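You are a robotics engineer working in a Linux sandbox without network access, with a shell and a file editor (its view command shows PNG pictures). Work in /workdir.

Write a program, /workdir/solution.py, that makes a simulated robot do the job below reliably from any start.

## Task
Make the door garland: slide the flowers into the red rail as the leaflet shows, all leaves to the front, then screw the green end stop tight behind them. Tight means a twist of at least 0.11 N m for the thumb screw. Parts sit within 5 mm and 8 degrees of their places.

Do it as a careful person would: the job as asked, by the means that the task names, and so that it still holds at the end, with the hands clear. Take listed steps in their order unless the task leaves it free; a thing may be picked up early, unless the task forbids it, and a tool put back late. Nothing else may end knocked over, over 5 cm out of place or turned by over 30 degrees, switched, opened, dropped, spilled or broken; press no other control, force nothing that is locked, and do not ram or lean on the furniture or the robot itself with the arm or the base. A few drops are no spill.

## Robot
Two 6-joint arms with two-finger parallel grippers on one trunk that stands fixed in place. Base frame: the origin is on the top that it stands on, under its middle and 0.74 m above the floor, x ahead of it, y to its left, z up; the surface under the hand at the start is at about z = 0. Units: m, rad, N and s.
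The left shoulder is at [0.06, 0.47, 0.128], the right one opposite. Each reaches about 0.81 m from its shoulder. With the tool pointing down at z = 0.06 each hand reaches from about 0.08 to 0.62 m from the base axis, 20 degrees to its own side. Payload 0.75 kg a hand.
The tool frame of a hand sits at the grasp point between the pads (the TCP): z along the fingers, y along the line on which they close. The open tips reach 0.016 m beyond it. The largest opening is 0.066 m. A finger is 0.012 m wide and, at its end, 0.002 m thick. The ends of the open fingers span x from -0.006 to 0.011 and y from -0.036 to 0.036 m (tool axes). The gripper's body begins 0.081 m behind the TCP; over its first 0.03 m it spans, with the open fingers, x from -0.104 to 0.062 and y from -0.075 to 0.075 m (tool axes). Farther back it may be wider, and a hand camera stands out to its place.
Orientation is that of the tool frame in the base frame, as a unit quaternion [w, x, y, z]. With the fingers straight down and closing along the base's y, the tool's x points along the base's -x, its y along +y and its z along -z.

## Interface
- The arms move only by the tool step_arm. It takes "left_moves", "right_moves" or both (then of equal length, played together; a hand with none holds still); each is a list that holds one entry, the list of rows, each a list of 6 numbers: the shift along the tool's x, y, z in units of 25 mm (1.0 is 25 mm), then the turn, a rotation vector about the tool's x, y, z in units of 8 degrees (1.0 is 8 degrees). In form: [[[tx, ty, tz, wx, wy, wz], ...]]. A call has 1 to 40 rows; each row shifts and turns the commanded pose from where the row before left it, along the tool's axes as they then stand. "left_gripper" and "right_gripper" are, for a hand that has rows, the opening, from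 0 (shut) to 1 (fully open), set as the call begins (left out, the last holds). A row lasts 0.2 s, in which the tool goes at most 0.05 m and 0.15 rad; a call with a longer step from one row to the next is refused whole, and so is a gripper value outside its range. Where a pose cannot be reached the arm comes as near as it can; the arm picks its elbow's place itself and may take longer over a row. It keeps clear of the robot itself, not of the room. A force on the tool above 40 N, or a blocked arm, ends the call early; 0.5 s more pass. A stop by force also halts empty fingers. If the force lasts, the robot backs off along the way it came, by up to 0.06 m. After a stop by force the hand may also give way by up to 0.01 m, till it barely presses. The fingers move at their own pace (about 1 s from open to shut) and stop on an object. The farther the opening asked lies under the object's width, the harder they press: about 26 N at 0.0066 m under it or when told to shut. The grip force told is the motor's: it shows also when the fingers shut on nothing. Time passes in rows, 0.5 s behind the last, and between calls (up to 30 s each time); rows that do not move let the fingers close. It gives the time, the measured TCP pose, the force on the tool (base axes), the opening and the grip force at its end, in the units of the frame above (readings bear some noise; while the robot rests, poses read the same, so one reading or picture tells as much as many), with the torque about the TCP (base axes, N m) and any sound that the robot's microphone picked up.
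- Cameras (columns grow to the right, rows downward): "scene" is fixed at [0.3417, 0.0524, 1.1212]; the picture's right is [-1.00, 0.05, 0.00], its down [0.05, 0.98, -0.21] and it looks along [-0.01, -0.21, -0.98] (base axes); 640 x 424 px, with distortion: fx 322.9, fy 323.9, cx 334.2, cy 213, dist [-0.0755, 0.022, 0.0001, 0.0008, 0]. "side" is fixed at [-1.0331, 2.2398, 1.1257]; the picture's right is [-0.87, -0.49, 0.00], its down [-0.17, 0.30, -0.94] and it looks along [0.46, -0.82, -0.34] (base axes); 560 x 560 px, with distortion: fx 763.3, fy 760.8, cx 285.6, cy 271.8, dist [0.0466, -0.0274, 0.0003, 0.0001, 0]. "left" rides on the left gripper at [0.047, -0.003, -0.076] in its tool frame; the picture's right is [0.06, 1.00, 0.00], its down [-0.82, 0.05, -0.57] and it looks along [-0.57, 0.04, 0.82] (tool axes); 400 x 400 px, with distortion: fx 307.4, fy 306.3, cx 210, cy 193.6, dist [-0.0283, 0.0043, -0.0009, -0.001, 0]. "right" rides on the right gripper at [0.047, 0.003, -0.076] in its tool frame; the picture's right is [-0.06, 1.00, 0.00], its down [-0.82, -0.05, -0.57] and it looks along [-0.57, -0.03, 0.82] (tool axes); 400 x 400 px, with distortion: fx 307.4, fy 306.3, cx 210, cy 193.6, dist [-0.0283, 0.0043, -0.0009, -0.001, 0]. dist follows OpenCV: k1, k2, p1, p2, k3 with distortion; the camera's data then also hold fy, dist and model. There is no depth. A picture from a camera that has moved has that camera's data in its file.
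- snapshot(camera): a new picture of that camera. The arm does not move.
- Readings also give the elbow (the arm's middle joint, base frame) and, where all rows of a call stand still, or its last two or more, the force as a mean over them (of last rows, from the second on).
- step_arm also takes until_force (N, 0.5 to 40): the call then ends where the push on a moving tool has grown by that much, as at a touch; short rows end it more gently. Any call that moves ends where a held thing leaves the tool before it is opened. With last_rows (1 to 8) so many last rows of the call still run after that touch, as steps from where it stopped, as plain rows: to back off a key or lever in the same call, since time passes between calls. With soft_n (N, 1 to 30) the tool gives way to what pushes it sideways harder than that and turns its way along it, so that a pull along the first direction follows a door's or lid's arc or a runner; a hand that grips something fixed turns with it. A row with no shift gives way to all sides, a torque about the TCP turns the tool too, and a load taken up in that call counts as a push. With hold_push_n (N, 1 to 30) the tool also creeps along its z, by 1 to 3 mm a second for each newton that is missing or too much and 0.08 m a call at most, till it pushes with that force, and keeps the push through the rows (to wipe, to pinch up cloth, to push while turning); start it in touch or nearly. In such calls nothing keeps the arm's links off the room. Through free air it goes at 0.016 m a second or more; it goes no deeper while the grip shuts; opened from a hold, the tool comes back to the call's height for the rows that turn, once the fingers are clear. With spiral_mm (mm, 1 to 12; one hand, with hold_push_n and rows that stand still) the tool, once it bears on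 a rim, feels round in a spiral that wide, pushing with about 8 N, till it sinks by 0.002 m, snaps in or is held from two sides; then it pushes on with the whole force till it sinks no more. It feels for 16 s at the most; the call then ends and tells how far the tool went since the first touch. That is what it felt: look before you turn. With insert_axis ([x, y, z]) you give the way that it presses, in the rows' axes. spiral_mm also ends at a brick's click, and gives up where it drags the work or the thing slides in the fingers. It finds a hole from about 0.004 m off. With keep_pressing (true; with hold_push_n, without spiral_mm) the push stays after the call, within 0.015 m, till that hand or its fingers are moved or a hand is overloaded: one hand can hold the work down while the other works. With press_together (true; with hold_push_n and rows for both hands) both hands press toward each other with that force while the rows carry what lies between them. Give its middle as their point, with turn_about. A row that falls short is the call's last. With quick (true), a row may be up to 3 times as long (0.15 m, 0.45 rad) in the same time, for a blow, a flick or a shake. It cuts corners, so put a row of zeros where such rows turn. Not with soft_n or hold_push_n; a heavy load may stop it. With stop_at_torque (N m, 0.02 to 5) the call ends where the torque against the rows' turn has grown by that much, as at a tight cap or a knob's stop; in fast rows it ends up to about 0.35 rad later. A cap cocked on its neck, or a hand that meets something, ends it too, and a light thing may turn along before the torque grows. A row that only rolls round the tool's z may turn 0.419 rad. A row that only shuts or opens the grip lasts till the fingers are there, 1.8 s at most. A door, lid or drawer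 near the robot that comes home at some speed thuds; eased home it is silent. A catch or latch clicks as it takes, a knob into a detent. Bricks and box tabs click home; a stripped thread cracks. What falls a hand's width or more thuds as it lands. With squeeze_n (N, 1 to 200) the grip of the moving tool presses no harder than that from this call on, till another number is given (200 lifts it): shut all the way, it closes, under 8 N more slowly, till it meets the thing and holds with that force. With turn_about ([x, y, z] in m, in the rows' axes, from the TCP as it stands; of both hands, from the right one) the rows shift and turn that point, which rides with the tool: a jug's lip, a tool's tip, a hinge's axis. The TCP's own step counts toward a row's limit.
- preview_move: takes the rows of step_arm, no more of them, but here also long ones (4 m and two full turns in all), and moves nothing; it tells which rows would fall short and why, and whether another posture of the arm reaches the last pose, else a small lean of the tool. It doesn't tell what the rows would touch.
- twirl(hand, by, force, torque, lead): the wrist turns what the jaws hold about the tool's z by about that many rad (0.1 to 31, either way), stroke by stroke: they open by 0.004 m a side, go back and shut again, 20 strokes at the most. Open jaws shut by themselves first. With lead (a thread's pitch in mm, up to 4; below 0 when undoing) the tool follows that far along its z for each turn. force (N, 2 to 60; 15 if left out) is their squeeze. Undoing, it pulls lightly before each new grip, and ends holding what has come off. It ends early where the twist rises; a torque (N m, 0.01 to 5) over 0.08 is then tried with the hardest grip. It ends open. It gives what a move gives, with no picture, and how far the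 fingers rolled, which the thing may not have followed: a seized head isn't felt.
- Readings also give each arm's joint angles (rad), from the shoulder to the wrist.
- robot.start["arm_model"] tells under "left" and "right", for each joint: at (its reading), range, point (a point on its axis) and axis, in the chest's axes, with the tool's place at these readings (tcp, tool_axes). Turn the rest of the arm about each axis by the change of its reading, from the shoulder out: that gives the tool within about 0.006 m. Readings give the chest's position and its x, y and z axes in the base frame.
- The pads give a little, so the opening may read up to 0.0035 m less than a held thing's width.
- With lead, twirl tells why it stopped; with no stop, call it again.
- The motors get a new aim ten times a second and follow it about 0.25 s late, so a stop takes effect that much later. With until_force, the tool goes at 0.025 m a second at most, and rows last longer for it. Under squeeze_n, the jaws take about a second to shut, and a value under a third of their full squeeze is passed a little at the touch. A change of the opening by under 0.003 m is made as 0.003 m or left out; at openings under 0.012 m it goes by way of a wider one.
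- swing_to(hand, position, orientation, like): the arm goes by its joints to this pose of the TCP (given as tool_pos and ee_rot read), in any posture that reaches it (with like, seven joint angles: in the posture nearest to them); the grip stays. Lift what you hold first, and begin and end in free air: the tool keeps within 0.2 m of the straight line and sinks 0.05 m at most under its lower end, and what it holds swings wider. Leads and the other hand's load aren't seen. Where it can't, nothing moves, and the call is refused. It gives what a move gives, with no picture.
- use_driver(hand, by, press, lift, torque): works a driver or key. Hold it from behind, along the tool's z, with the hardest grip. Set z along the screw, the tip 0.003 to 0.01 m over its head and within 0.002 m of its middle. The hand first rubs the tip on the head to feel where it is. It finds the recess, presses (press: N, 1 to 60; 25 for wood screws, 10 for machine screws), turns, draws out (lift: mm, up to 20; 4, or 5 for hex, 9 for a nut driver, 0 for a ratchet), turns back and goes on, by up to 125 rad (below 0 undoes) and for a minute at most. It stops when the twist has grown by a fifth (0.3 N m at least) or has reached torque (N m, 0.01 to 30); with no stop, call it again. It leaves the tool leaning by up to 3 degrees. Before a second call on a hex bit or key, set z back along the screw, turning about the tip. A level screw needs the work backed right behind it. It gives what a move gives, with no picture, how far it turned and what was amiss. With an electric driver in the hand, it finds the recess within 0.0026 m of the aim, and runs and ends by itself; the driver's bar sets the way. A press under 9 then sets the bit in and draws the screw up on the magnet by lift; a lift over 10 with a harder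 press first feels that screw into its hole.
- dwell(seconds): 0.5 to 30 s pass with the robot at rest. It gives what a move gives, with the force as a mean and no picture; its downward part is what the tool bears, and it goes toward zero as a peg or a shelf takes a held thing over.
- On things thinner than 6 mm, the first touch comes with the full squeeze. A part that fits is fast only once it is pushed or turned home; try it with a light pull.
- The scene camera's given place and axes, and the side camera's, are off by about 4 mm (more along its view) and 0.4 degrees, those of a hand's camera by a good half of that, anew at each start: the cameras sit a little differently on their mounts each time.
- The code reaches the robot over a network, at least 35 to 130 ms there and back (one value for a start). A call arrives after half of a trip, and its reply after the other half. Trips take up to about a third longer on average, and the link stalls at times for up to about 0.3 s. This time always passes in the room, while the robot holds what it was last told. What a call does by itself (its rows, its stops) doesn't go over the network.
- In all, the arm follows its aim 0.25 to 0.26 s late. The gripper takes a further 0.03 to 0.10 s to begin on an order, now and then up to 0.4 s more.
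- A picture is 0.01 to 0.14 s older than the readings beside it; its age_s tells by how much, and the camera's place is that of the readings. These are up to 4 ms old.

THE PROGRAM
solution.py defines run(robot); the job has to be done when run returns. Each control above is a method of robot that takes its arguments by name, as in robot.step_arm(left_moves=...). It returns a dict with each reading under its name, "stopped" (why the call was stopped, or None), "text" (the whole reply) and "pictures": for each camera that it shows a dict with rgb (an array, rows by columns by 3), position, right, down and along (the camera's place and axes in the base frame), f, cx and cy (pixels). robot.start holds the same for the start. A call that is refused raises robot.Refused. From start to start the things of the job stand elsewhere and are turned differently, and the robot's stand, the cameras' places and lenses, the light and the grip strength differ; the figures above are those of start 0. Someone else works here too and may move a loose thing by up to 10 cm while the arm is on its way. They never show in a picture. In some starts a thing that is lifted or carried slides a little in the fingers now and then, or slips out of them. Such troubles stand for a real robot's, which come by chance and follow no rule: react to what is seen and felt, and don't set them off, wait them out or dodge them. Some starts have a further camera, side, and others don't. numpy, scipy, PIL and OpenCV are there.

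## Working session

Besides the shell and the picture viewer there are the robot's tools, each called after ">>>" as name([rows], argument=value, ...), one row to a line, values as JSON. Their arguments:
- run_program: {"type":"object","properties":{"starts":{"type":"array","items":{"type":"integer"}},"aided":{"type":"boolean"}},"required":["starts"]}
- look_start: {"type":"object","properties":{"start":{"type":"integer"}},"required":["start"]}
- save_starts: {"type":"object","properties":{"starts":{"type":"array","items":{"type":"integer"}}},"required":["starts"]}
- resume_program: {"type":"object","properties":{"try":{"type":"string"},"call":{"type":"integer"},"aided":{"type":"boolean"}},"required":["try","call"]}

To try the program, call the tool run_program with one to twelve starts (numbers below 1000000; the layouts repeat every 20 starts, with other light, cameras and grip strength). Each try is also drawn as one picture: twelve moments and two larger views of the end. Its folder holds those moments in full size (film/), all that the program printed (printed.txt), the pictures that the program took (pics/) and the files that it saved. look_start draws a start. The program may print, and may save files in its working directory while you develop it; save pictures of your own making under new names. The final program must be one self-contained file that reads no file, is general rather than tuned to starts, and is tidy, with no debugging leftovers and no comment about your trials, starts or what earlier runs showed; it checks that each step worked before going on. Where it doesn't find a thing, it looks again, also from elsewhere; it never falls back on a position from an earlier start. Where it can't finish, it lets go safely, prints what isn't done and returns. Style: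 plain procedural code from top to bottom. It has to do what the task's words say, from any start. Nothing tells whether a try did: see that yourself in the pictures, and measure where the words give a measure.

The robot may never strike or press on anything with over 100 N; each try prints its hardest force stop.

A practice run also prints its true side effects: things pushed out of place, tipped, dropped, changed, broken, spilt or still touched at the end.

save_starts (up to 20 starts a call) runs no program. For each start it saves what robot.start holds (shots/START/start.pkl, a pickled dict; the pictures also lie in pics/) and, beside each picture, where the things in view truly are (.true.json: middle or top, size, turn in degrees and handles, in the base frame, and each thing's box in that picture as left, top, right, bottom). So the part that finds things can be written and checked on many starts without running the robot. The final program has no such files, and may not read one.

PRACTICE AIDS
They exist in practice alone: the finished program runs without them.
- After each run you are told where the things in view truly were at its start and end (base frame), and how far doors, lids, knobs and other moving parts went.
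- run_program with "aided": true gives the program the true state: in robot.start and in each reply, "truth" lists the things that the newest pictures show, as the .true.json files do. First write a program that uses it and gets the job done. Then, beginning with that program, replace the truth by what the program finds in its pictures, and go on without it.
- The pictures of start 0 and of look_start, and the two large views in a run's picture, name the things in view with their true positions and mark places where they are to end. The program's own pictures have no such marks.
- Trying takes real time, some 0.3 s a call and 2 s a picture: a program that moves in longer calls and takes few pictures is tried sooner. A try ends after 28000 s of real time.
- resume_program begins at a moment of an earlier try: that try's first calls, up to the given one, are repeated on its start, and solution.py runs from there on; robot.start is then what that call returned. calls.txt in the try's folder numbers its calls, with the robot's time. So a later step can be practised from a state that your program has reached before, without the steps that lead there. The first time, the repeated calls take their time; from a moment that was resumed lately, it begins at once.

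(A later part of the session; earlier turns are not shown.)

```bash
cd /workdir; mkdir -p src; cat > src/00_head.py <<'E'
"""Makes the door garland: nine flowers into the rail, then the end stop and its screw."""
import math

import cv2
import numpy as np
from scipy.spatial.transform import Rotation

E
cat > src/10_arm.py <<'E'
# ---------------------------------------------------------------- frames

X, Y, Z = np.eye(3)
MM = 0.001
DEG = math.pi / 180


def turn(vector):
    """Rotation matrix of a rotation vector."""
    return cv2.Rodrigues(np.asarray(vector, float))[0]


def turn_of(matrix):
    """Rotation vector of a rotation matrix."""
    return Rotation.from_matrix(matrix).as_rotvec()


def frame(position=(0, 0, 0), axes=None):
    pose = np.eye(4)
    pose[:3, 3] = position
    if axes is not None:
        pose[:3, :3] = axes
    return pose


def inverse(pose):
    return frame(-pose[:3, :3].T @ pose[:3, 3], pose[:3, :3].T)


def apply(pose, points):
    return np.asarray(points, float) @ pose[:3, :3].T + pose[:3, 3]


def shifted(pose, shift):
    return frame(pose[:3, 3] + shift, pose[:3, :3])


def at_height(pose, z):
    return shifted(pose, (z - pose[2, 3]) * Z)


def unit(vector):
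    return np.asarray(vector, float) / max(np.linalg.norm(vector), 1e-12)


def wrap(angle):
    return (angle + math.pi) % (2 * math.pi) - math.pi


def heading(vector):
    return math.atan2(vector[1], vector[0])


def angle_between(a, b):
    return math.acos(np.clip(unit(a) @ unit(b), -1, 1))


def shortest_turn(a, b):
    """Rotation vector that takes direction a to direction b."""
    return unit(np.cross(a, b)) * angle_between(a, b)


def down(yaw, pitch=0.0):
    """Tool axes with the fingers down and the camera looking along yaw.
    A positive pitch raises the camera's side of the hand."""
    return turn(yaw * Z) @ turn(pitch * Y) @ np.diag([-1.0, 1.0, -1.0])


# ---------------------------------------------------------------- arm

HANDS = ("left", "right")
SIDE = {"left": 1, "right": -1}
UPPER_ARM = np.array([0.05955, 0.0, 0.3])
FOREARM, HAND_LENGTH = 0.3, 0.2
JOINT_LOW = np.array([-3.0, -1.75, 0.42, -2.95, 0.25, -2.98])
JOINT_HIGH = np.array([3.0, 1.18, 3.0, 2.95, 2.15, 2.98])
FULL_OPENING = 0.066

S = {}  # what is known of the robot and the room during a run


def shoulder(hand):
    return S["shoulder"][hand]


def forward(hand, q):
    axes = turn(q[0] * Z) @ turn(q[1] * Y)
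    place = shoulder(hand) + axes @ UPPER_ARM
    axes = axes @ turn(q[2] * Y)
    place = place + FOREARM * axes[:, 2]
    axes = axes @ turn(q[3] * Z) @ turn(q[4] * Y) @ turn(q[5] * Z)
    return frame(place + HAND_LENGTH * axes[:, 2], axes)


def joints_for(hand, pose):
    wrist = pose[:3, 3] - HAND_LENGTH * pose[:3, 2] - shoulder(hand)
    upper = np.linalg.norm(UPPER_ARM)
    crank = math.atan2(UPPER_ARM[0], UPPER_ARM[2])
    bend = math.acos(np.clip((wrist @ wrist - upper ** 2 - FOREARM ** 2) / (2 * upper * FOREARM), -1, 1))
    waist = heading(wrist)
    lift = (math.atan2(math.hypot(wrist[0], wrist[1]), wrist[2]) - crank
            - math.atan2(FOREARM * math.sin(bend), upper + FOREARM * math.cos(bend)))
    rest = (turn(waist * Z) @ turn((lift + bend + crank) * Y)).T @ pose[:3, :3]
    return np.array([waist, lift, bend + crank, math.atan2(rest[1, 2], rest[0, 2]),
                     math.acos(np.clip(rest[2, 2], -1, 1)), math.atan2(rest[2, 1], -rest[2, 0])])


def note(reply):
    S["reply"] = reply
    return reply


def read_pose(hand):
    w, x, y, z = S["reply"][hand + "_ee_rot"]
    return frame(S["reply"][hand + "_tool_pos"], Rotation.from_quat([x, y, z, w]).as_matrix())


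def read_joints(hand):
    return joints_for(hand, read_pose(hand))


def opening(hand):
    return S["reply"][hand + "_gripper_width"]


def lead(hand, q, way):
    """How far each joint's aim has to lie ahead of it while it moves the given way (+1 or -1)."""
    pose = forward(hand, q)
    reach = np.linalg.norm((pose[:3, 3] - 0.14 * pose[:3, 2] - shoulder(hand))[:2])
    sag = np.array([0, -0.048 * reach, -0.010, 0, 0.003, 0])
    friction = np.array([0.003, 0.006 + 0.034 * reach, 0.010, 0.003, 0.004, 0.003])
    return sag + way * friction * S["friction"][hand]


def lean_and_yaw(hand, pose):
    """An orientation as a lean from straight down and a yaw within the wrist's range."""
    lean = shortest_turn(-Z, pose[:3, 2])
    yaw = heading(-(turn(-lean) @ pose[:3, 0]))
    q = joints_for(hand, pose)
    middle = q[0] - q[5] - 0.5 * q[3]
    return lean, middle + wrap(yaw - middle)


def straight_path(hand, start, end, speed):
    (lean0, yaw0), (lean1, yaw1) = lean_and_yaw(hand, start), lean_and_yaw(hand, end)
    shift = end[:3, 3] - start[:3, 3]
    swing = np.linalg.norm(lean1 - lean0) + abs(yaw1 - yaw0)
    count = 1 + int(max(np.linalg.norm(shift) / (0.2 * speed), swing / min(0.105, speed)))
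    return [frame(start[:3, 3] + t * shift, turn(lean0 + t * (lean1 - lean0)) @ down(yaw0 + t * (yaw1 - yaw0)))
            for t in np.arange(1, count + 1) / count]


def send_aims(hand, aims, rest=1, **options):
    """Plays a list of joint aims as rows; returns why it was stopped, or None."""
    rows, before = [], forward(hand, S["aim"][hand])
    for q in aims:
        after = forward(hand, q)
        step = inverse(before) @ after
        swing = turn_of(step[:3, :3])
        parts = 1 + int(max(np.linalg.norm(step[:3, 3]) / 0.048, np.linalg.norm(swing) / 0.145))
        for k in range(parts):
            shift = turn(-swing * k / parts) @ step[:3, 3] / parts
            rows.append([*(shift / 0.025), *(swing / parts / (8 * DEG))])
        before = after
    rows += [[0.0] * 6] * rest
    if aims:
        S["aim"][hand] = np.array(aims[-1])
    for first in range(0, len(rows), 40):
        reply = note(S["robot"].step_arm(**{hand + "_moves": [rows[first:first + 40]]}, **options))
        if reply["stopped"]:
            S["aim"][hand] = read_joints(hand)
            S["way"][hand] = np.zeros(6)
            return reply["stopped"]
    return None


def follow(hand, joint_path, touching=False, **options):
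    """Moves through joint angles, with the aims set ahead by what friction and sag take."""
    at, old_way = read_joints(hand), S["way"][hand]
    way, run, aim, aims = old_way.copy(), np.zeros(6), S["aim"][hand].copy(), []
    for q in joint_path:
        moves = np.abs(q - at) > 0.0004
        new_way = np.where(moves, np.sign(q - at), way)
        run = np.where(new_way == way, run, 0) + np.where(moves, np.abs(q - at), 0)
        way, at = new_way, np.where(moves, q, at)
        aim = np.where(moves, q + lead(hand, q, way), aim)
        aims.append(aim)
    stopped = send_aims(hand, aims, **options)
    if stopped:
        return stopped
    S["way"][hand] = way
    if not touching:
        q = read_joints(hand)
        short = (at - q) * way
        span = np.abs(lead(hand, q, 1) - lead(hand, q, -1))
        reversed_ = (way * old_way < 0) & (run > 0.004) & (run < 0.25)
        change = np.where(reversed_, np.clip(0.25 * short / span, -0.1, 0.1), 0)
        S["friction"][hand] = np.clip(S["friction"][hand] * (1 + change), 0.5, 1.7)
        slid = (run > 0.0015) & (short < 0.8 * run)
        S["aim"][hand] = np.where(slid, q + lead(hand, q, way), S["aim"][hand])
    return None


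def move_read(hand, poses, speed=0.16, **options):
    """Moves in straight lines through poses, given as the motors read them."""
    path, at = [], read_pose(hand)
    for pose in poses:
        path += straight_path(hand, at, pose, speed)
        at = pose
    return follow(hand, [joints_for(hand, pose) for pose in path], **options)


def set_grip(hand, width, rest=1, **options):
    return send_aims(hand, [], rest=rest, **{hand + "_gripper": min(1.0, width / FULL_OPENING)}, **options)


def start_arms(robot):
    S.clear()
    S.update(robot=robot, reply=robot.start, shoulder={}, aim={}, way={}, friction={})
    for hand in HANDS:
        S["shoulder"][hand] = np.add(robot.start["chest position"], robot.start["arm_model"][hand]["point"][1])
        S["friction"][hand] = np.ones(6)
        S["way"][hand] = np.zeros(6)
        q = read_joints(hand)
        S["aim"][hand] = q + lead(hand, q, 0)


E
cat > dev/t_geo.py <<'E'
import pickle
def run(robot):
    start_arms(robot); log=[]
    T=robot.start['truth']
    def snap(c,tag):
        s=robot.snapshot(camera=c); log.append(dict(snap=c,tag=tag,pic=s['pictures'][c],r=S['reply'],truth=s.get('truth')))
    def go(h,p,R,**kw):
        P=frame(p,R); st=move_read(h,[P],**kw)
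        e=inverse(P)@read_pose(h)
        log.append(dict(h=h,err=(read_pose(h)[:3,3]-p)*1000,rot=np.degrees(turn_of(e[:3,:3])),st=st,fr=S['friction'][h].copy(),r=S['reply']))
        if st: print(st)
    def show(h,o,tag,yaw0):
        # h holds, o looks horizontally
        sg=SIDE[o]
        snap(h,tag+' held')
        P=np.array([0.30,0.0,0.17])
        go(h,P,down(yaw0))
        Rt=np.array([[0,0,0.],[0,0,0],[0,0,0]])
        z=np.array([math.sin(20*DEG),-sg*math.cos(20*DEG),-0.12]); z=unit(z)
        x=unit(np.cross(z,Z))*sg; y=np.cross(z,x)
        Ro=np.column_stack([x,y,z])
        z=unit([0.35,-sg*0.8,-0.5]); Ro=down(heading(z),-58*DEG)
        look=P+[0,0,-0.012]-0.115*unit([z[0],z[1],0])
        go(o,look-0.05*unit([z[0],z[1],0]),Ro); go(o,look,Ro)
        for dy in (0,45,90):
            go(h,P,down(yaw0+dy*DEG*SIDE[h])); snap(o,f'{tag} {dy}')
        go(o,look-0.08*unit([z[0],z[1],0]),Ro)
    go('left',[0.25,0.35,0.25],down(0))
    def fetch(h,p,yaw,z,tag,yaw0):
        R=down(yaw)
        go(h,[p[0],p[1],0.14],R); 
        go(h,[p[0],p[1],z+0.04],R); snap(h,tag+' above')
        go(h,[p[0],p[1],z],R,speed=0.06); snap(h,tag+' at')
        set_grip(h,0,rest=3); print(tag,opening(h),S['reply'][h+'_finger_force'])
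        snap(h,tag+' shut')
        go(h,[p[0],p[1],0.14],R)
        show(h,'left' if h=='right' else 'right',tag,yaw0)
        go(h,[p[0],p[1],0.14],R); go(h,[p[0],p[1],z+0.001],R,speed=0.08)
        set_grip(h,0.066,rest=3); go(h,[p[0],p[1],0.14],R)
    fetch('right',[0.4565,-0.168],0,0.042,'orange',90*DEG)
    fetch('right',[0.376,-0.255],(-146+90+180)*DEG-math.pi,0.041,'jasmine',90*DEG)
    fetch('right',[0.333,-0.308],45*DEG,0.068,'screw',90*DEG)
    fetch('right',[0.252,-0.306],65*DEG,0.034,'stop',90*DEG)
    go('right',[0.25,-0.35,0.25],down(0))
    go('left',[0.25,0.35,0.25],down(0))
    fetch('left',[0.4565,0.182],0,0.042,'rose',-90*DEG)
    pickle.dump(log,open('log.pkl','wb'))
E
cat src/00_head.py src/10_arm.py dev/t_geo.py > solution.py; python3 -c "import solution"
```

```text
(no output)
```

>>> run_program(starts=[13], aided=true)

```text
start 13: the program ran to its end; ended at 173 s after 118 calls; force stops 0; side effects: toran flower1 broken; toran flower5 broken; picture: runs/005_start13/film.png
truly, at the start (base frame, m): marigold slider middle [0.422, -0.168, 0.029], turned -90.0 degrees; jasmine slider middle [0.391, 0.27, 0.028], turned -164.0 degrees; marigold slider middle [0.415, -0.086, 0.029], turned 104.0 degrees; jasmine slider middle [0.376, -0.255, 0.028], turned -146.0 degrees; rose slider middle [0.422, 0.182, 0.029], turned -90.0 degrees; jasmine slider middle [0.243, -0.205, 0.028], turned 131.0 degrees; marigold slider middle [0.434, -0.392, 0.017], turned -88.0 degrees; jasmine slider middle [0.458, 0.035, 0.028], turned 73.0 degrees; marigold slider middle [0.541, -0.311, 0.017], turned 16.0 degrees; end stop middle [0.252, -0.306, 0.02], turned -115.0 degrees; thumb screw middle [0.333, -0.308, 0.04], turned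 90.0 degrees; garland rail middle [0.324, 0.012, 0.019], turned -90.0 degrees; door garland board middle [0.353, -0.028, 0.017], turned -90.0 degrees; door garland leaflet middle [0.613, -0.029, 0.133], turned -92.0 degrees
truly, at the end (base frame, m): marigold slider middle [0.418, -0.167, 0.029], turned -96.0 degrees; jasmine slider middle [0.391, 0.27, 0.028], turned -164.0 degrees; marigold slider middle [0.414, -0.086, 0.029], turned 104.0 degrees; jasmine slider middle [0.375, -0.258, 0.028], turned -146.0 degrees; rose slider middle [0.421, 0.184, 0.029], turned -89.0 degrees; jasmine slider middle [0.242, -0.205, 0.028], turned 131.0 degrees; marigold slider middle [0.434, -0.392, 0.017], turned -88.0 degrees; jasmine slider middle [0.458, 0.035, 0.028], turned 73.0 degrees; marigold slider middle [0.541, -0.311, 0.017], turned 16.0 degrees; end stop middle [0.251, -0.306, 0.02], turned -116.0 degrees; thumb screw middle [0.395, -0.287, 0.037], turned 122.0 degrees; door garland board middle [0.353, -0.028, 0.017], turned -90.0 degrees; garland rail middle [0.324, 0.012, 0.019], turned -90.0 degrees; door garland leaflet middle [0.613, -0.029, 0.133], turned -92.0 degrees; silk kerchief middle [0.363, 0.459, 0.026], its own corners [[0.255, 0.44, 0.064], [0.275, 0.555, 0.0], [0.503, 0.421, 0.001], [0.413, 0.335, 0.036]], 27% lying open
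orange 0.009 32.9
jasmine 0.0267 32.9
screw 0.0242 32.4
stop 0.0192 33.3
rose 0.009 33.1
```

```bash
cd /workdir
python3 - <<'E'
import pickle,numpy as np,cv2
L=pickle.load(open('runs/005_start13/log.pkl','rb'))
E=np.array([np.r_[e['err'],e['rot']] for e in L if 'err' in e])
print(np.abs(E).mean(0).round(2),np.percentile(np.abs(E),90,axis=0).round(2),np.abs(E).max(0).round(1)); print([e['fr'].round(2) for e in L if 'err' in e][-1])
ims=[]
for e in L:
    if 'snap' in e:
        im=e['pic']['rgb'][:,:,::-1].copy(); cv2.imwrite('v/g_'+e['tag'].replace(' ','_')+'.png',im)
        im=cv2.resize(im[20:340,50:370],(280,280),interpolation=cv2.INTER_AREA);cv2.putText(im,e['tag'],(3,14),0,0.5,(0,255,255),1);ims.append(im)
cv2.imwrite('v/m.png',np.vstack([np.hstack(ims[7*i:7*i+7]) for i in range(5)]))
E
```

```text
[1.05 1.08 2.11 0.21 0.28 0.19] [2.09 1.89 4.58 0.45 0.56 0.4 ] [ 7.   5.8 16.5  0.7  3.1  0.6]
[0.82 0.82 0.8  0.59 0.84 0.77]
```

View /workdir/v/m.png

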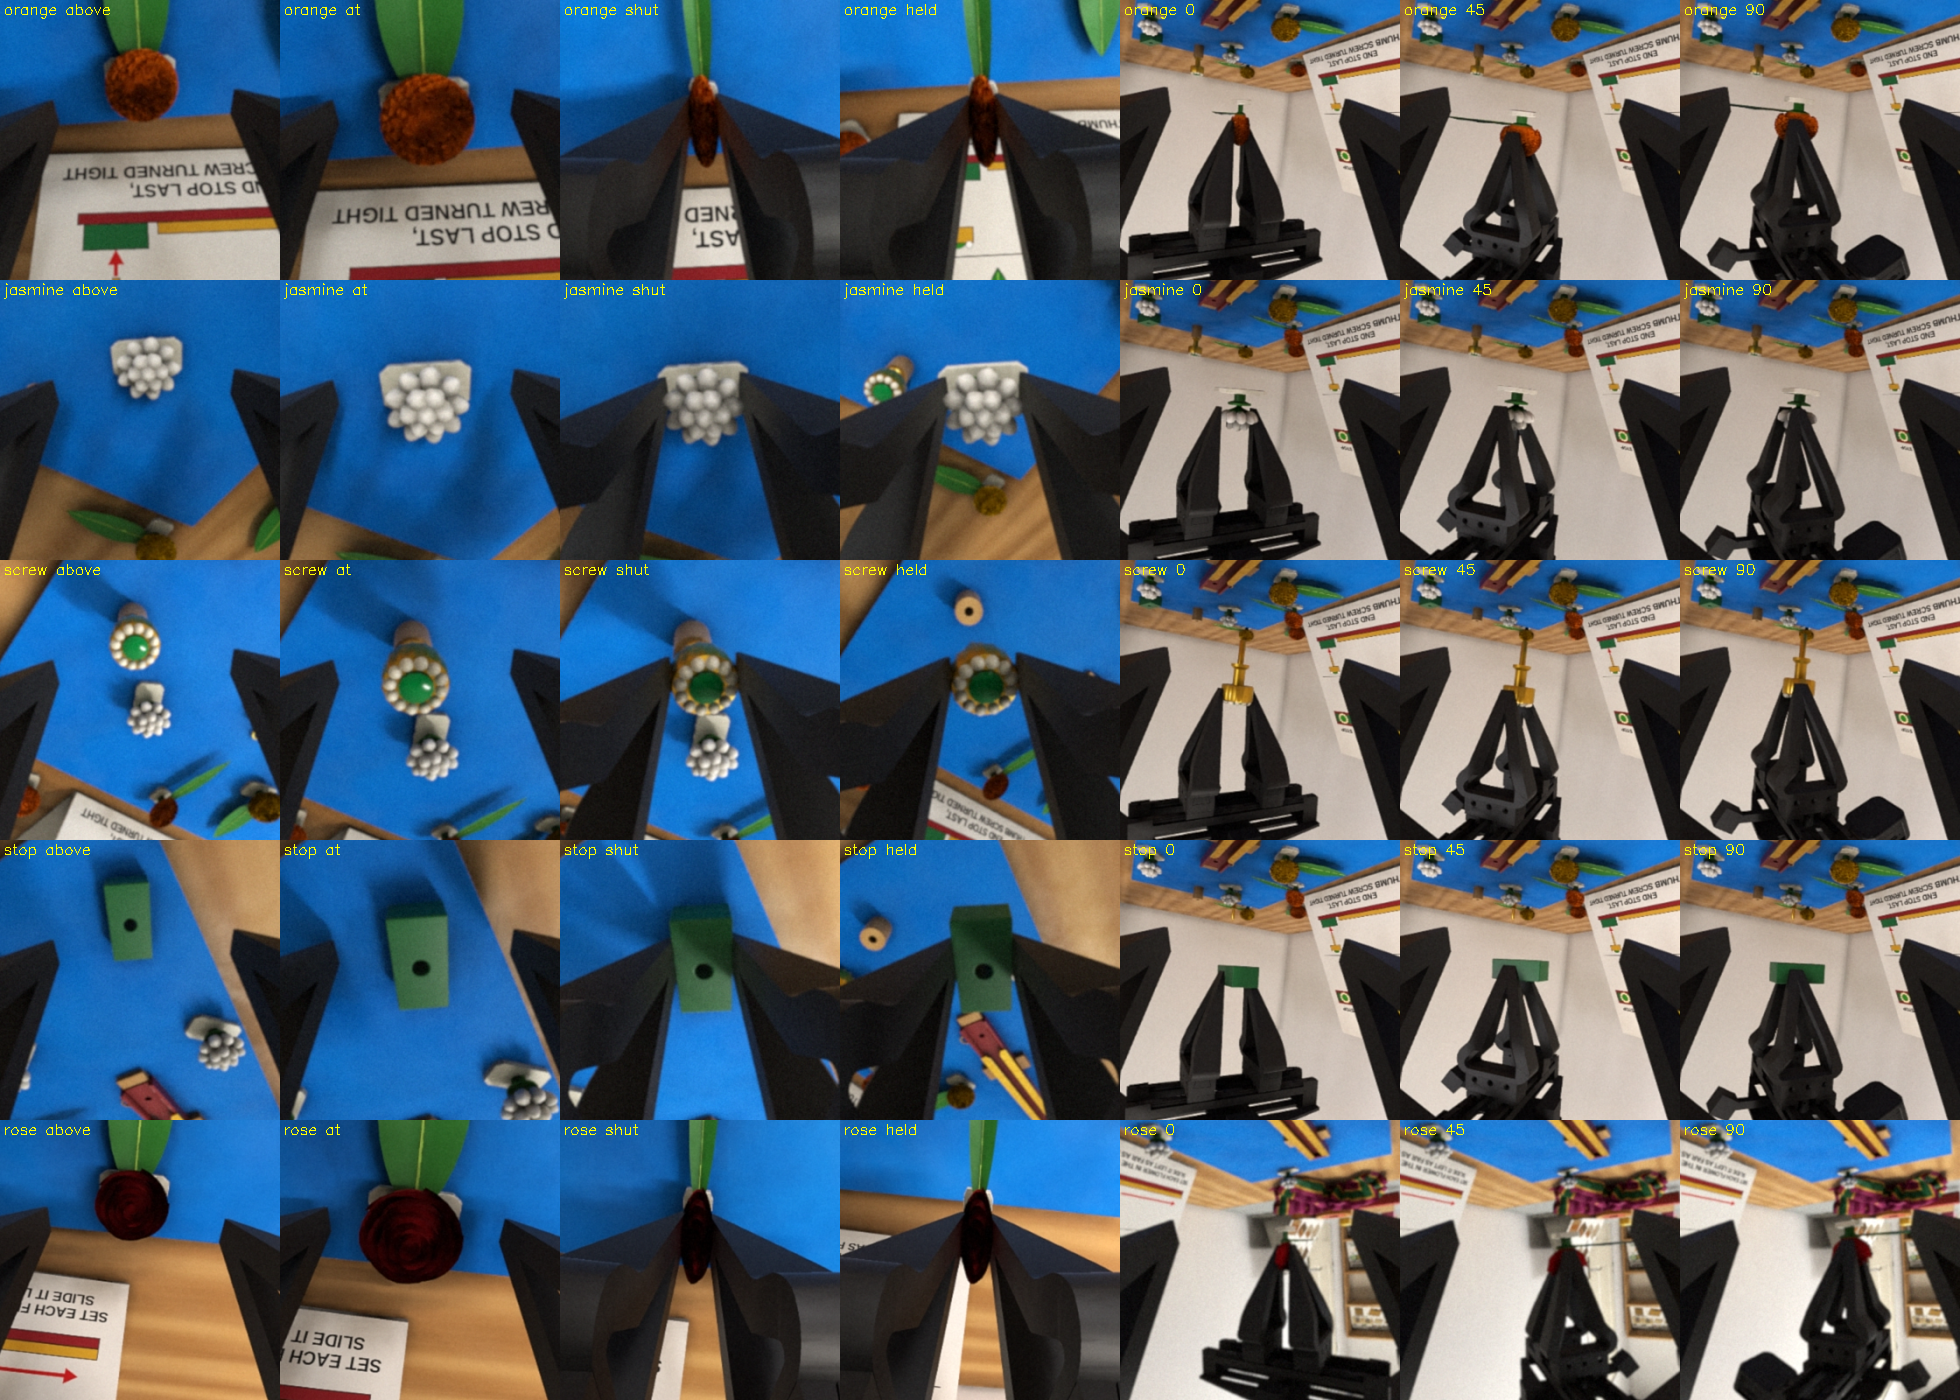

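```bash
cd /workdir; python3 - <<'E'
import cv2,numpy as np
def crop(n,x,y,w,s):
    im=cv2.imread(f'v/g_{n}.png')[y:y+w,x:x+w]; return cv2.resize(im,(480,480),interpolation=cv2.INTER_CUBIC)
a=[crop('orange_90',100,100,120,4),crop('jasmine_0',145,125,80,6),crop('jasmine_90',140,125,80,6),crop('screw_0',145,95,100,5)]
b=[crop('rose_90',130,110,130,4),crop('stop_90',130,125,100,6),crop('screw_90',130,95,100,6),crop('rose_at',110,40,200,5)]
cv2.imwrite('v/m.png',np.vstack([np.hstack(a),np.hstack(b)]))
E
```

```text
(no output)
```

View /workdir/v/m.png

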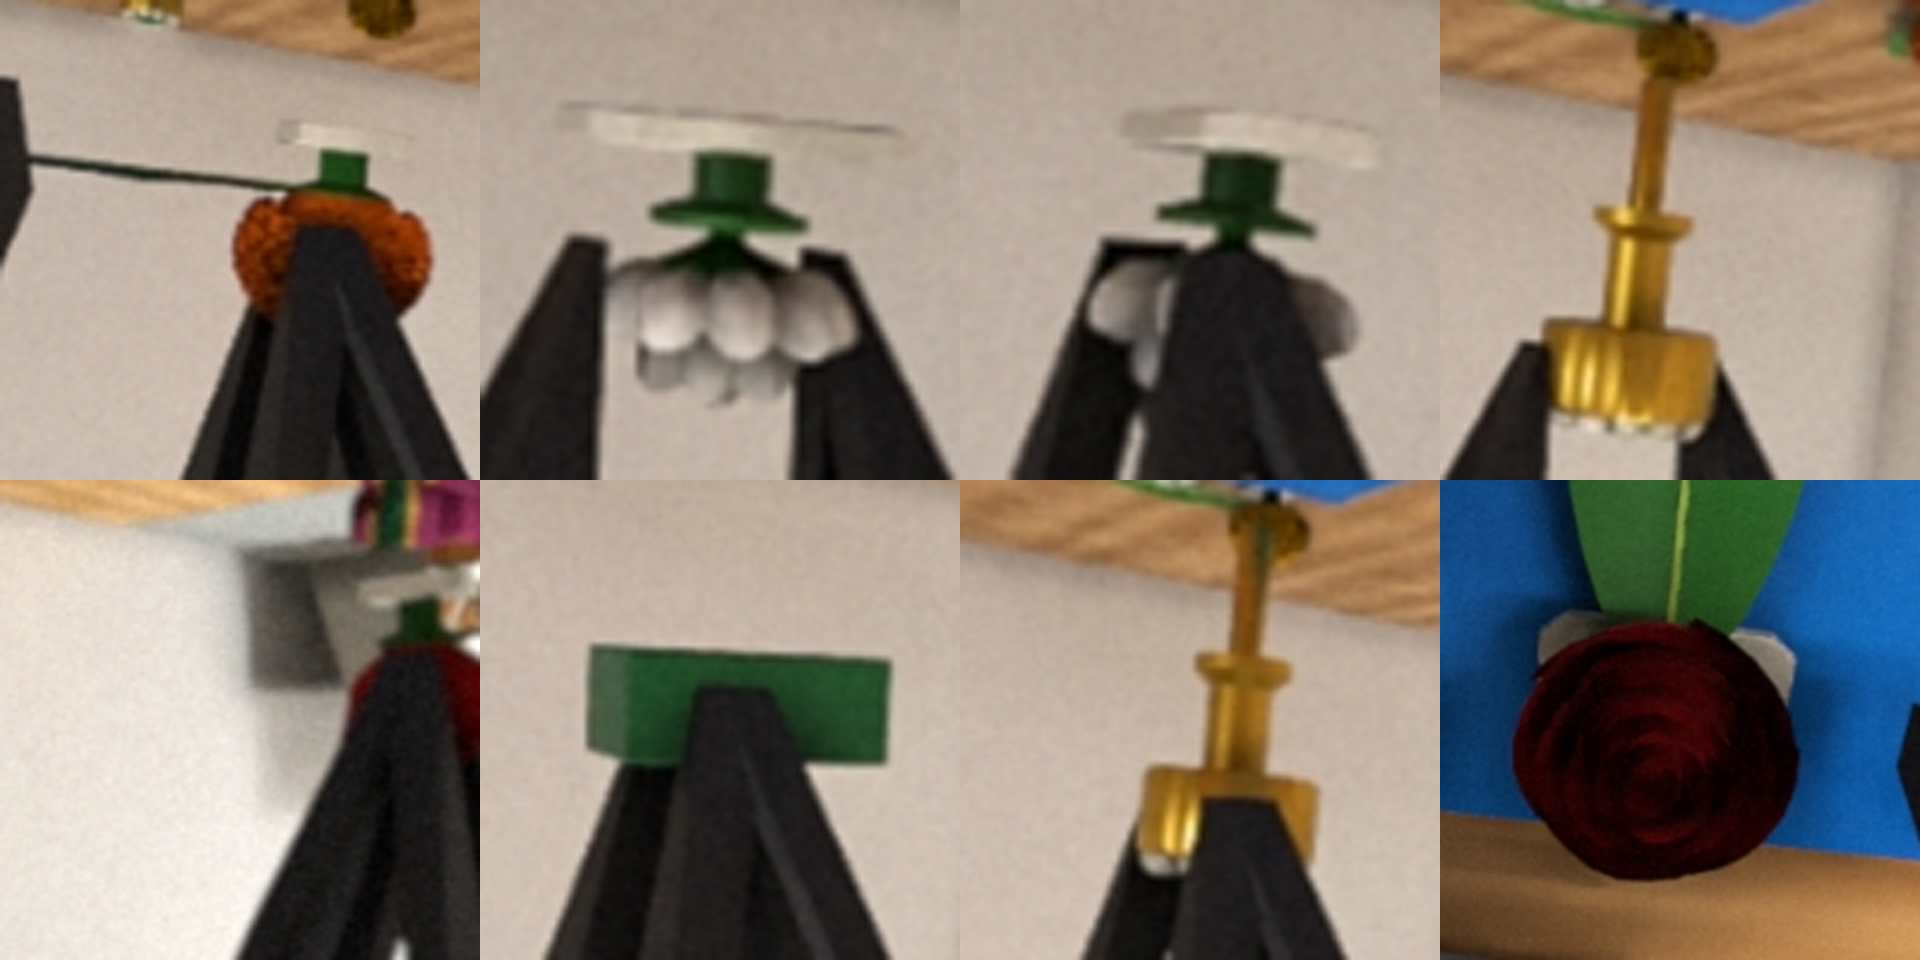

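```bash
cd /workdir
cat > src/30_fit.py <<'E'
# ---------------------------------------------------------------- fitting models to pictures

def develop(picture):
    """A picture with the lens distortion taken out, and the chance of each paint at each pixel."""
    lens = np.array([[picture["f"], 0, picture["cx"]], [0, picture.get("fy", picture["f"]), picture["cy"]], [0, 0, 1]])
    size = picture["rgb"].shape[1::-1]
    maps = cv2.initUndistortRectifyMap(lens, np.asarray(picture.get("dist", np.zeros(5)), float), None, lens,
                                       size, cv2.CV_32FC1)
    rgb = cv2.remap(picture["rgb"].astype(np.float32), *maps, cv2.INTER_CUBIC, borderMode=cv2.BORDER_REPLICATE)
    rgb = cv2.GaussianBlur(np.clip(rgb, 0, 255), (0, 0), 0.7)
    axes = np.column_stack([picture["right"], picture["down"], picture["along"]])
    given = frame(picture["position"], Rotation.from_matrix(axes).as_matrix())
    return {"rgb": rgb, "paints": paint_chances(rgb), "focal": np.diag(lens)[:2], "centre": lens[:2, 2],
            "size": np.array(size), "given": given, "pose": given, "hiders": []}


def pixels_of(view, points):
    """Pixels of points in the camera's frame."""
    return points[..., :2] / np.maximum(points[..., 2:], 1e-4) * view["focal"] + view["centre"]


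def rays_of(view, pixels):
    pixels = np.asarray(pixels, float)
    return np.concatenate([(pixels - view["centre"]) / view["focal"], np.ones(pixels.shape[:-1] + (1,))], -1)


def seen_at(view, points):
    return pixels_of(view, apply(inverse(view["pose"]), points))


def on_level(view, pixels, z):
    """Where the rays of some pixels meet a level plane."""
    rays, eye = rays_of(view, pixels) @ view["pose"][:3, :3].T, view["pose"][:3, 3]
    return eye + rays * (z - eye[2]) / np.minimum(rays[..., 2:], -1e-3)


def sample(image, pixels):
    pixels = pixels.astype(np.float32)
    return cv2.remap(image, pixels[..., 0], pixels[..., 1], cv2.INTER_LINEAR, borderMode=cv2.BORDER_REPLICATE)


def first_hit(parts, pose, rays):
    """Depth and number of the first part that each ray meets (-1 for none); pose is in the camera's frame."""
    back = np.linalg.inv(pose)
    eye, ways = back[:3, 3], (rays @ back[:3, :3].T).astype(np.float32)
    lengths = (ways ** 2).sum(1)
    depth, which = np.full(len(rays), np.inf), np.full(len(rays), -1)
    for number, part in enumerate(parts):
        to_middle = part["middle"] - eye
        near = np.flatnonzero(to_middle @ to_middle - (ways @ to_middle) ** 2 / lengths < part["radius"] ** 2)
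        if not len(near):
            continue
        slope = part["planes"][:, :3] @ ways[near].T
        slope[slope == 0] = 1e-9
        meet = -(part["planes"][:, :3] @ eye + part["planes"][:, 3]).astype(np.float32)[:, None] / slope
        enter, leave = np.where(slope < 0, meet, 0).max(0), np.where(slope > 0, meet, np.inf).min(0)
        hit = (enter < leave) & (enter < depth[near])
        depth[near[hit]], which[near[hit]] = enter[hit], number
    return depth, which


def hidden(view, rays, depth, others=()):
    """Which rays are blocked, nearer than depth, by the fingers or by other things given in the camera's frame."""
    blocked = np.zeros(len(rays), bool)
    for parts, pose in [*view["hiders"], *others]:
        blocked |= first_hit(parts, pose, rays)[0] < depth
    return blocked


def outline(view, parts, pose, spacing, inset, others=()):
    """Points on a model's visible borders between paints: model points, normals, inner and outer paints."""
    points, normals, numbers = [], [], []
    for number, part in enumerate(parts):
        if not part["traced"]:
            continue
        corners = part["points"]
        depth = apply(pose, corners)[:, 2] - 0.02
        if depth.max() <= 0:
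            continue
        if depth.min() < 0:
            front, rear = corners[depth > 0], corners[depth <= 0]
            share = (depth[depth > 0][:, None] / (depth[depth > 0][:, None] - depth[depth <= 0]))[..., None]
            corners = np.vstack([front, (front[:, None] + share * (rear - front[:, None])).reshape(-1, 3)])
        seen = apply(pose, corners)
        pixels = pixels_of(view, seen)
        if (pixels.max(0) < 0).any() or (pixels.min(0) > view["size"]).any():
            continue
        a = cv2.convexHull(pixels.astype(np.float32), returnPoints=False)[:, 0]
        b = np.roll(a, -1)
        sides = pixels[b] - pixels[a]
        lengths = np.linalg.norm(sides, axis=1)
        ends = np.cumsum(lengths)
        marks = np.arange(spacing / 2, ends[-1], spacing)
        side = np.searchsorted(ends, marks)
        share = 1 - (ends[side] - marks) / lengths[side]
        a, b = a[side], b[side]
        share = share * seen[a, 2] / (share * seen[a, 2] + (1 - share) * seen[b, 2])
        points.append(corners[a] + share[:, None] * (corners[b] - corners[a]))
        normals.append(sides[side][:, ::-1] * [1, -1] / lengths[side, None])
        numbers.append(np.full(len(side), number))
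    if not points:
        return np.zeros((0, 3)), np.zeros((0, 2)), np.zeros(0, int), np.zeros(0, int)
    points, normals, numbers = np.vstack(points), np.vstack(normals), np.concatenate(numbers)
    pixels = pixels_of(view, apply(pose, points))
    keep = ((pixels > 3) & (pixels < view["size"] - 4)).all(1)
    points, normals, numbers, pixels = points[keep], normals[keep], numbers[keep], pixels[keep]
    rays = rays_of(view, np.vstack([pixels + k * normals for k in (-inset, -0.3, 0.3, inset)]))
    depth = np.tile(apply(pose, points)[:, 2], 4)
    paint = np.array([part["paint"] for part in parts] + [ANY])
    hit = first_hit(parts, pose, rays)[1].reshape(4, -1)
    inner, outer = paint[hit[1]], paint[hit[2]]
    keep = (hit[1] == numbers) & (inner != outer) & (paint[hit[0]] == inner) & (paint[hit[3]] == outer)
    keep &= ~hidden(view, rays, depth + 0.004, others).reshape(4, -1).any(0)
    return points[keep], normals[keep], inner[keep], outer[keep]


def find_edges(view, pixels, normals, inner, outer, reach, inset):
    """Along each normal, the offset of the best border between the two paints, and how good it is."""
    steps = np.arange(-reach - inset, reach + inset + 0.1, 0.5)
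    gap = int(round(2 * inset))
    line = pixels[:, None] + steps[:, None] * normals[:, None]
    along = normals[:, None, ::-1] * [1, -1]
    colours = sum(sample(view["rgb"], line + k * along) for k in (-1, 0, 1)) / 3
    cells = np.clip(np.round(line).astype(int), 0, view["size"] - 1)
    chances = view["paints"][cells[..., 1], cells[..., 0]]
    rows = np.arange(len(pixels))
    is_inner = chances[rows, :, inner]
    is_outer = np.where(outer[:, None] == ANY, 1 - is_inner, chances[rows, :, outer])
    match = np.sqrt(np.clip(is_inner[:, :-2 * gap] * is_outer[:, 2 * gap:], 0, 1))
    change = np.linalg.norm(colours[:, gap + 1:1 - gap] - colours[:, gap - 1:-1 - gap], axis=2)
    offsets = steps[gap:-gap]
    peak = np.zeros(change.shape, bool)
    peak[:, 1:-1] = (change[:, 1:-1] >= change[:, :-2]) & (change[:, 1:-1] > change[:, 2:])
    merit = peak * match * change / (change + 6)
    best = np.clip((merit * (1 - 0.5 * (offsets / reach) ** 2)).argmax(1), 1, len(offsets) - 2)
    left, middle, right = (change[rows, best + k] for k in (-1, 0, 1))
    fine = np.clip(0.5 * (left - right) / np.minimum(left - 2 * middle + right, -1e-6), -1, 1)
    return offsets[best] + 0.5 * fine, merit[rows, best]


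def nudged(pose, step, pivot):
    """A pose shifted and turned about one of its own points; the step is in the outer frame."""
    point = apply(pose, pivot)
    spin = turn(step[3:])
    return frame(point + step[:3] + spin @ (pose[:3, 3] - point), spin @ pose[:3, :3])


def step_between(pose, other, pivot):
    return np.r_[apply(other, pivot) - apply(pose, pivot), turn_of(other[:3, :3] @ pose[:3, :3].T)]


def edge_terms(view, parts, pose, pivot, reach, spacing, others=()):
    """For a model at a pose in the room: how a step moves its edge points, their offsets and their merits."""
    back = inverse(view["pose"])
    in_camera = back @ pose
    inset = 2.5 if apply(in_camera, pivot)[2] < 0.17 else 1.5
    points, normals, inner, outer = outline(view, parts, in_camera, spacing, inset, others)
    if len(points) < 3:
        return np.zeros((0, 6)), np.zeros(0), np.zeros(0)
    seen = apply(in_camera, points)
    offsets, merits = find_edges(view, pixels_of(view, seen), normals, inner, outer, reach, inset)
    across = normals * view["focal"] / seen[:, 2:]
    pull = np.column_stack([across, -(across * seen[:, :2]).sum(1) / seen[:, 2]]) @ back[:3, :3]
    return np.hstack([pull, np.cross(apply(pose, points) - apply(pose, pivot), pull)]), offsets, merits


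def fit(view, parts, guess, spread, pivot=(0, 0, 0), reaches=(10, 7, 5, 3, 3), spacing=4, others=(), prior=None):
    """Refines a pose on a picture's edges. spread tells how far it may lie from the prior (or the guess):
    three shifts and three turns in the room's axes. Returns the pose, the share of its edges that
    were found, and the information matrix of what they tell."""
    pose, prior = guess, guess if prior is None else prior
    firmness = np.diag(np.asarray(spread, float) ** -2.0) if np.ndim(spread) == 1 else spread
    found, told = 0.0, np.zeros((6, 6))
    for reach in reaches:
        slopes, offsets, merits = edge_terms(view, parts, pose, pivot, reach, spacing, others)
        if len(offsets) < 6:
            return pose, 0.0, np.zeros((6, 6))
        to_prior, step = step_between(pose, prior, pivot), np.zeros(6)
        for width in (0.6, 0.4, 0.25, 0.25):
            miss = offsets - slopes @ step
            weights = merits * (merits > 0.08) / (1 + (miss / max(width * reach, 0.7)) ** 2) ** 2 * spacing / 8
            told = slopes.T @ (slopes * weights[:, None])
            step = np.linalg.solve(told + firmness, slopes.T @ (weights * offsets) + firmness @ to_prior)
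        pose = nudged(pose, step, pivot)
        found = np.mean((merits > 0.15) & (np.abs(offsets - slopes @ step) < 1.5))
    return pose, found, told


E
cat > dev/boot.py <<'E'
# bootstrap colour rules
from scipy.spatial import ConvexHull
PAINTS=("blue","wood","green","white","dark","red","orange","yellow","gold","rose")
BLUE,WOOD,GREEN,WHITE,DARK,RED,ORANGE,YELLOW,GOLD,ROSE=range(10); ANY=-1
def paint_chances(rgb):
    hsv=cv2.cvtColor(rgb/255,cv2.COLOR_RGB2HSV);h,s,v=hsv[...,0],hsv[...,1],hsv[...,2]*255
    sg=lambda x:1/(1+np.exp(-np.clip(x,-30,30)))
    def hue(c,w,soft=3): return sg((w-np.abs((h-c+180)%360-180))/soft)
    P=np.stack([hue(212,25)*sg((s-.45)/.05),hue(31,8,2)*sg((s-.3)/.04)*sg((.8-s)/.04),hue(120,50)*sg((s-.3)/.05)*sg((v-12)/3),
      sg((.3-s)/.04)*sg((v-55)/8),sg((42-v)/6),hue(345,28)*sg((s-.22)/.05)*sg((v-30)/6),hue(15,12)*sg((s-.72)/.04),hue(42,12,2)*sg((s-.72)/.04),
      np.maximum(hue(44,12,2)*sg((s-.5)/.05),sg((v-225)/10)*sg((.6-s)/.05)),hue(355,18)*sg((s-.6)/.05)*sg((110-v)/10)],-1)
    return P.astype(np.float32)
def part(paint,points,traced=True):
    points=np.asarray(points,float)*MM
    planes=np.unique(np.round(ConvexHull(points).equations,6),axis=0).astype(np.float32)
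    middle=(points.min(0)+points.max(0))/2
    return dict(paint=paint,points=points,planes=planes,middle=middle,radius=np.linalg.norm(points-middle,axis=1).max(),traced=traced)
def prism(paint,plan,low,high,traced=True): return part(paint,[(x,y,z) for z in (low,high) for x,y in plan],traced)
def box(paint,x,y,z,traced=True): return prism(paint,[(a,b) for a in x for b in y],*z,traced)
def turned(paint,profile,sides=20,at=(0,0),traced=True):
    ring=np.arange(sides)*2*math.pi/sides
    return part(paint,[(at[0]+r*math.cos(a),at[1]+r*math.sin(a),z) for r,z in profile for a in ring],traced)
E
cat > dev/geo.py <<'E'
import pickle,sys,json,os
for f in ('src/00_head.py','src/10_arm.py','dev/boot.py','src/30_fit.py'): exec(open('/workdir/'+f).read())
np.set_printoptions(precision=3,suppress=True,linewidth=170)
G=dict(hw=15,iw=12,fl=4,wt=12,lt=13,y0=-23,ly=24,gap=5.5,chx=4,chy=6,hr=2.8,rx=-35,ey=4,bh=9,bw=12,b1=43,b2=320,bl=20,eb=12,ew=12,eh=9,eg=.5,px=-20,py=-280,pr=8,ph=22,sg=.5)
def rail_model(g):
    P=[box(RED,(-g['hw'],g['hw']),(g['y0'],g['y0']+390),(0,g['fl']))]
    y1=g['y0']+390
    for s in (-1,1):
        P.append(box(RED,(s*g['iw'],s*g['hw']),(g['y0'],g['ly']),(g['fl'],g['wt'])))
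        plan=[(s*g['hw'],g['ly']),(s*(g['gap']+g['chx']),g['ly']),(s*g['gap'],g['ly']+g['chy']),(s*g['gap'],y1-g['ey']),(s*g['hw'],y1-g['ey'])]
        P.append(box(RED,(s*g['iw'],s*g['hw']),(g['ly'],y1),(g['fl'],g['lt']-1)))
        P.append(prism(RED,plan,g['lt']-3,g['lt']-.3))
        P.append(prism(GOLD,plan,g['lt']-.3,g['lt']))
        for b in (g['b1'],g['b2']):
            P.append(box(WOOD,(s*(g['hw']+g['sg']),s*(g['hw']+g['bw'])),(b,b+g['bl']),(0,g['bh'])))
    P.append(box(RED,(-g['hw'],g['hw']),(y1-g['ey'],y1),(g['fl'],g['lt'])))
    P.append(turned(DARK,[(g['hr'],g['fl']-.1),(g['hr'],g['fl']+.05)]))
    P.append(box(WOOD,(-g['ew'],g['ew']),(g['y0']-g['eb'],g['y0']-g['eg']),(0,g['eh'])))
    P.append(box(WOOD,(-g['ew'],g['ew']),(y1+g['eg'],y1+g['eb']),(0,g['eh'])))
    cx,cy=-g['rx'],g['y0']+155
    P.append(box(BLUE,(cx-130,cx+130),(cy-330,cy+330),(-.3,0)))
    P.append(turned(WOOD,[(g['pr'],0),(g['pr'],g['ph'])],at=(cx+g['px'],cy+g['py'])))
    return P
def draw(view,items,scale=2):
    im=cv2.resize(np.clip(view['rgb'][:,:,::-1]*1.25,0,255).astype(np.uint8),None,fx=scale,fy=scale,interpolation=cv2.INTER_CUBIC)
    for parts,pose in items:
        T=np.linalg.inv(view['pose'])@pose
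        pts,n,i,o=outline(view,parts,T,3,1.5)
        if len(pts)==0: continue
        px=pixels_of(view,apply(T,pts)); off,m=find_edges(view,px,n,i,o,3,2)
        for p,d,mm in zip(px,off,m):
            cv2.circle(im,tuple(np.round(((p+.5)*scale-.5)*8).astype(int)),7,(0,255,0) if mm>.15 and abs(d)<1.5 else (255,0,255),-1,cv2.LINE_AA,3)
    return im
def grid(ims,cols):
    ims=ims+[ims[0]*0]*(-len(ims)%cols); return np.vstack([np.hstack(ims[i:i+cols]) for i in range(0,len(ims),cols)])
def load_pic(base):
    d=json.load(open(base+'.json')); d['rgb']=cv2.imread(base+'.png')[:,:,::-1].copy(); return d
def true_of(truth,name): return [t for t in truth if t['name']==name]
E
cat > dev/g1.py <<'E'
exec(open('/workdir/dev/geo.py').read())
import time
M=rail_model(G); ims=[]
pics=[load_pic('runs/002_start0/pics/'+n) for n in ('009_right','011_right')]+[load_pic('runs/003_start13/pics/'+n) for n in ('107_right','109_right','111_right','114_right')]
for p in pics:
    v=develop(p); t=time.time()
    g=frame([0.318,-0.183+0.023,0.012])
    pose,f,I=fit(v,M,g,[.01,.01,.01,.07,.07,.07],pivot=[0,.02,.01],reaches=(30,24,18,12,8,5,3,3))
    print(f,step_between(g,pose,[0,0,0])*np.r_[[1000]*3,[57.3]*3],time.time()-t)
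    ims.append(draw(v,[(M,pose)],2)[:640,80:720])
cv2.imwrite('v/m.png',grid(ims,3))
E
python3 dev/g1.py
```

```text
0.5025125628140703 [ 2.858  4.092 -4.263  0.916 -0.348  3.483] 0.062172889709472656
0.663594470046083 [-2.838  4.334 -1.516  0.297 -0.182  3.294] 0.0670769214630127
0.6609442060085837 [ 1.982 -1.945 -1.223 -2.1   -2.736  0.313] 0.06958532333374023
0.5487804878048781 [ 4.367  1.364  0.914 -1.814 -0.872  0.355] 0.04990124702453613
0.5466666666666666 [-4.761 -3.898 -5.28  -2.372 -0.757  1.025] 0.0682821273803711
0.5092592592592593 [ 2.377 -2.853 -4.299 -3.958 -2.709  0.386] 0.05058908462524414
```

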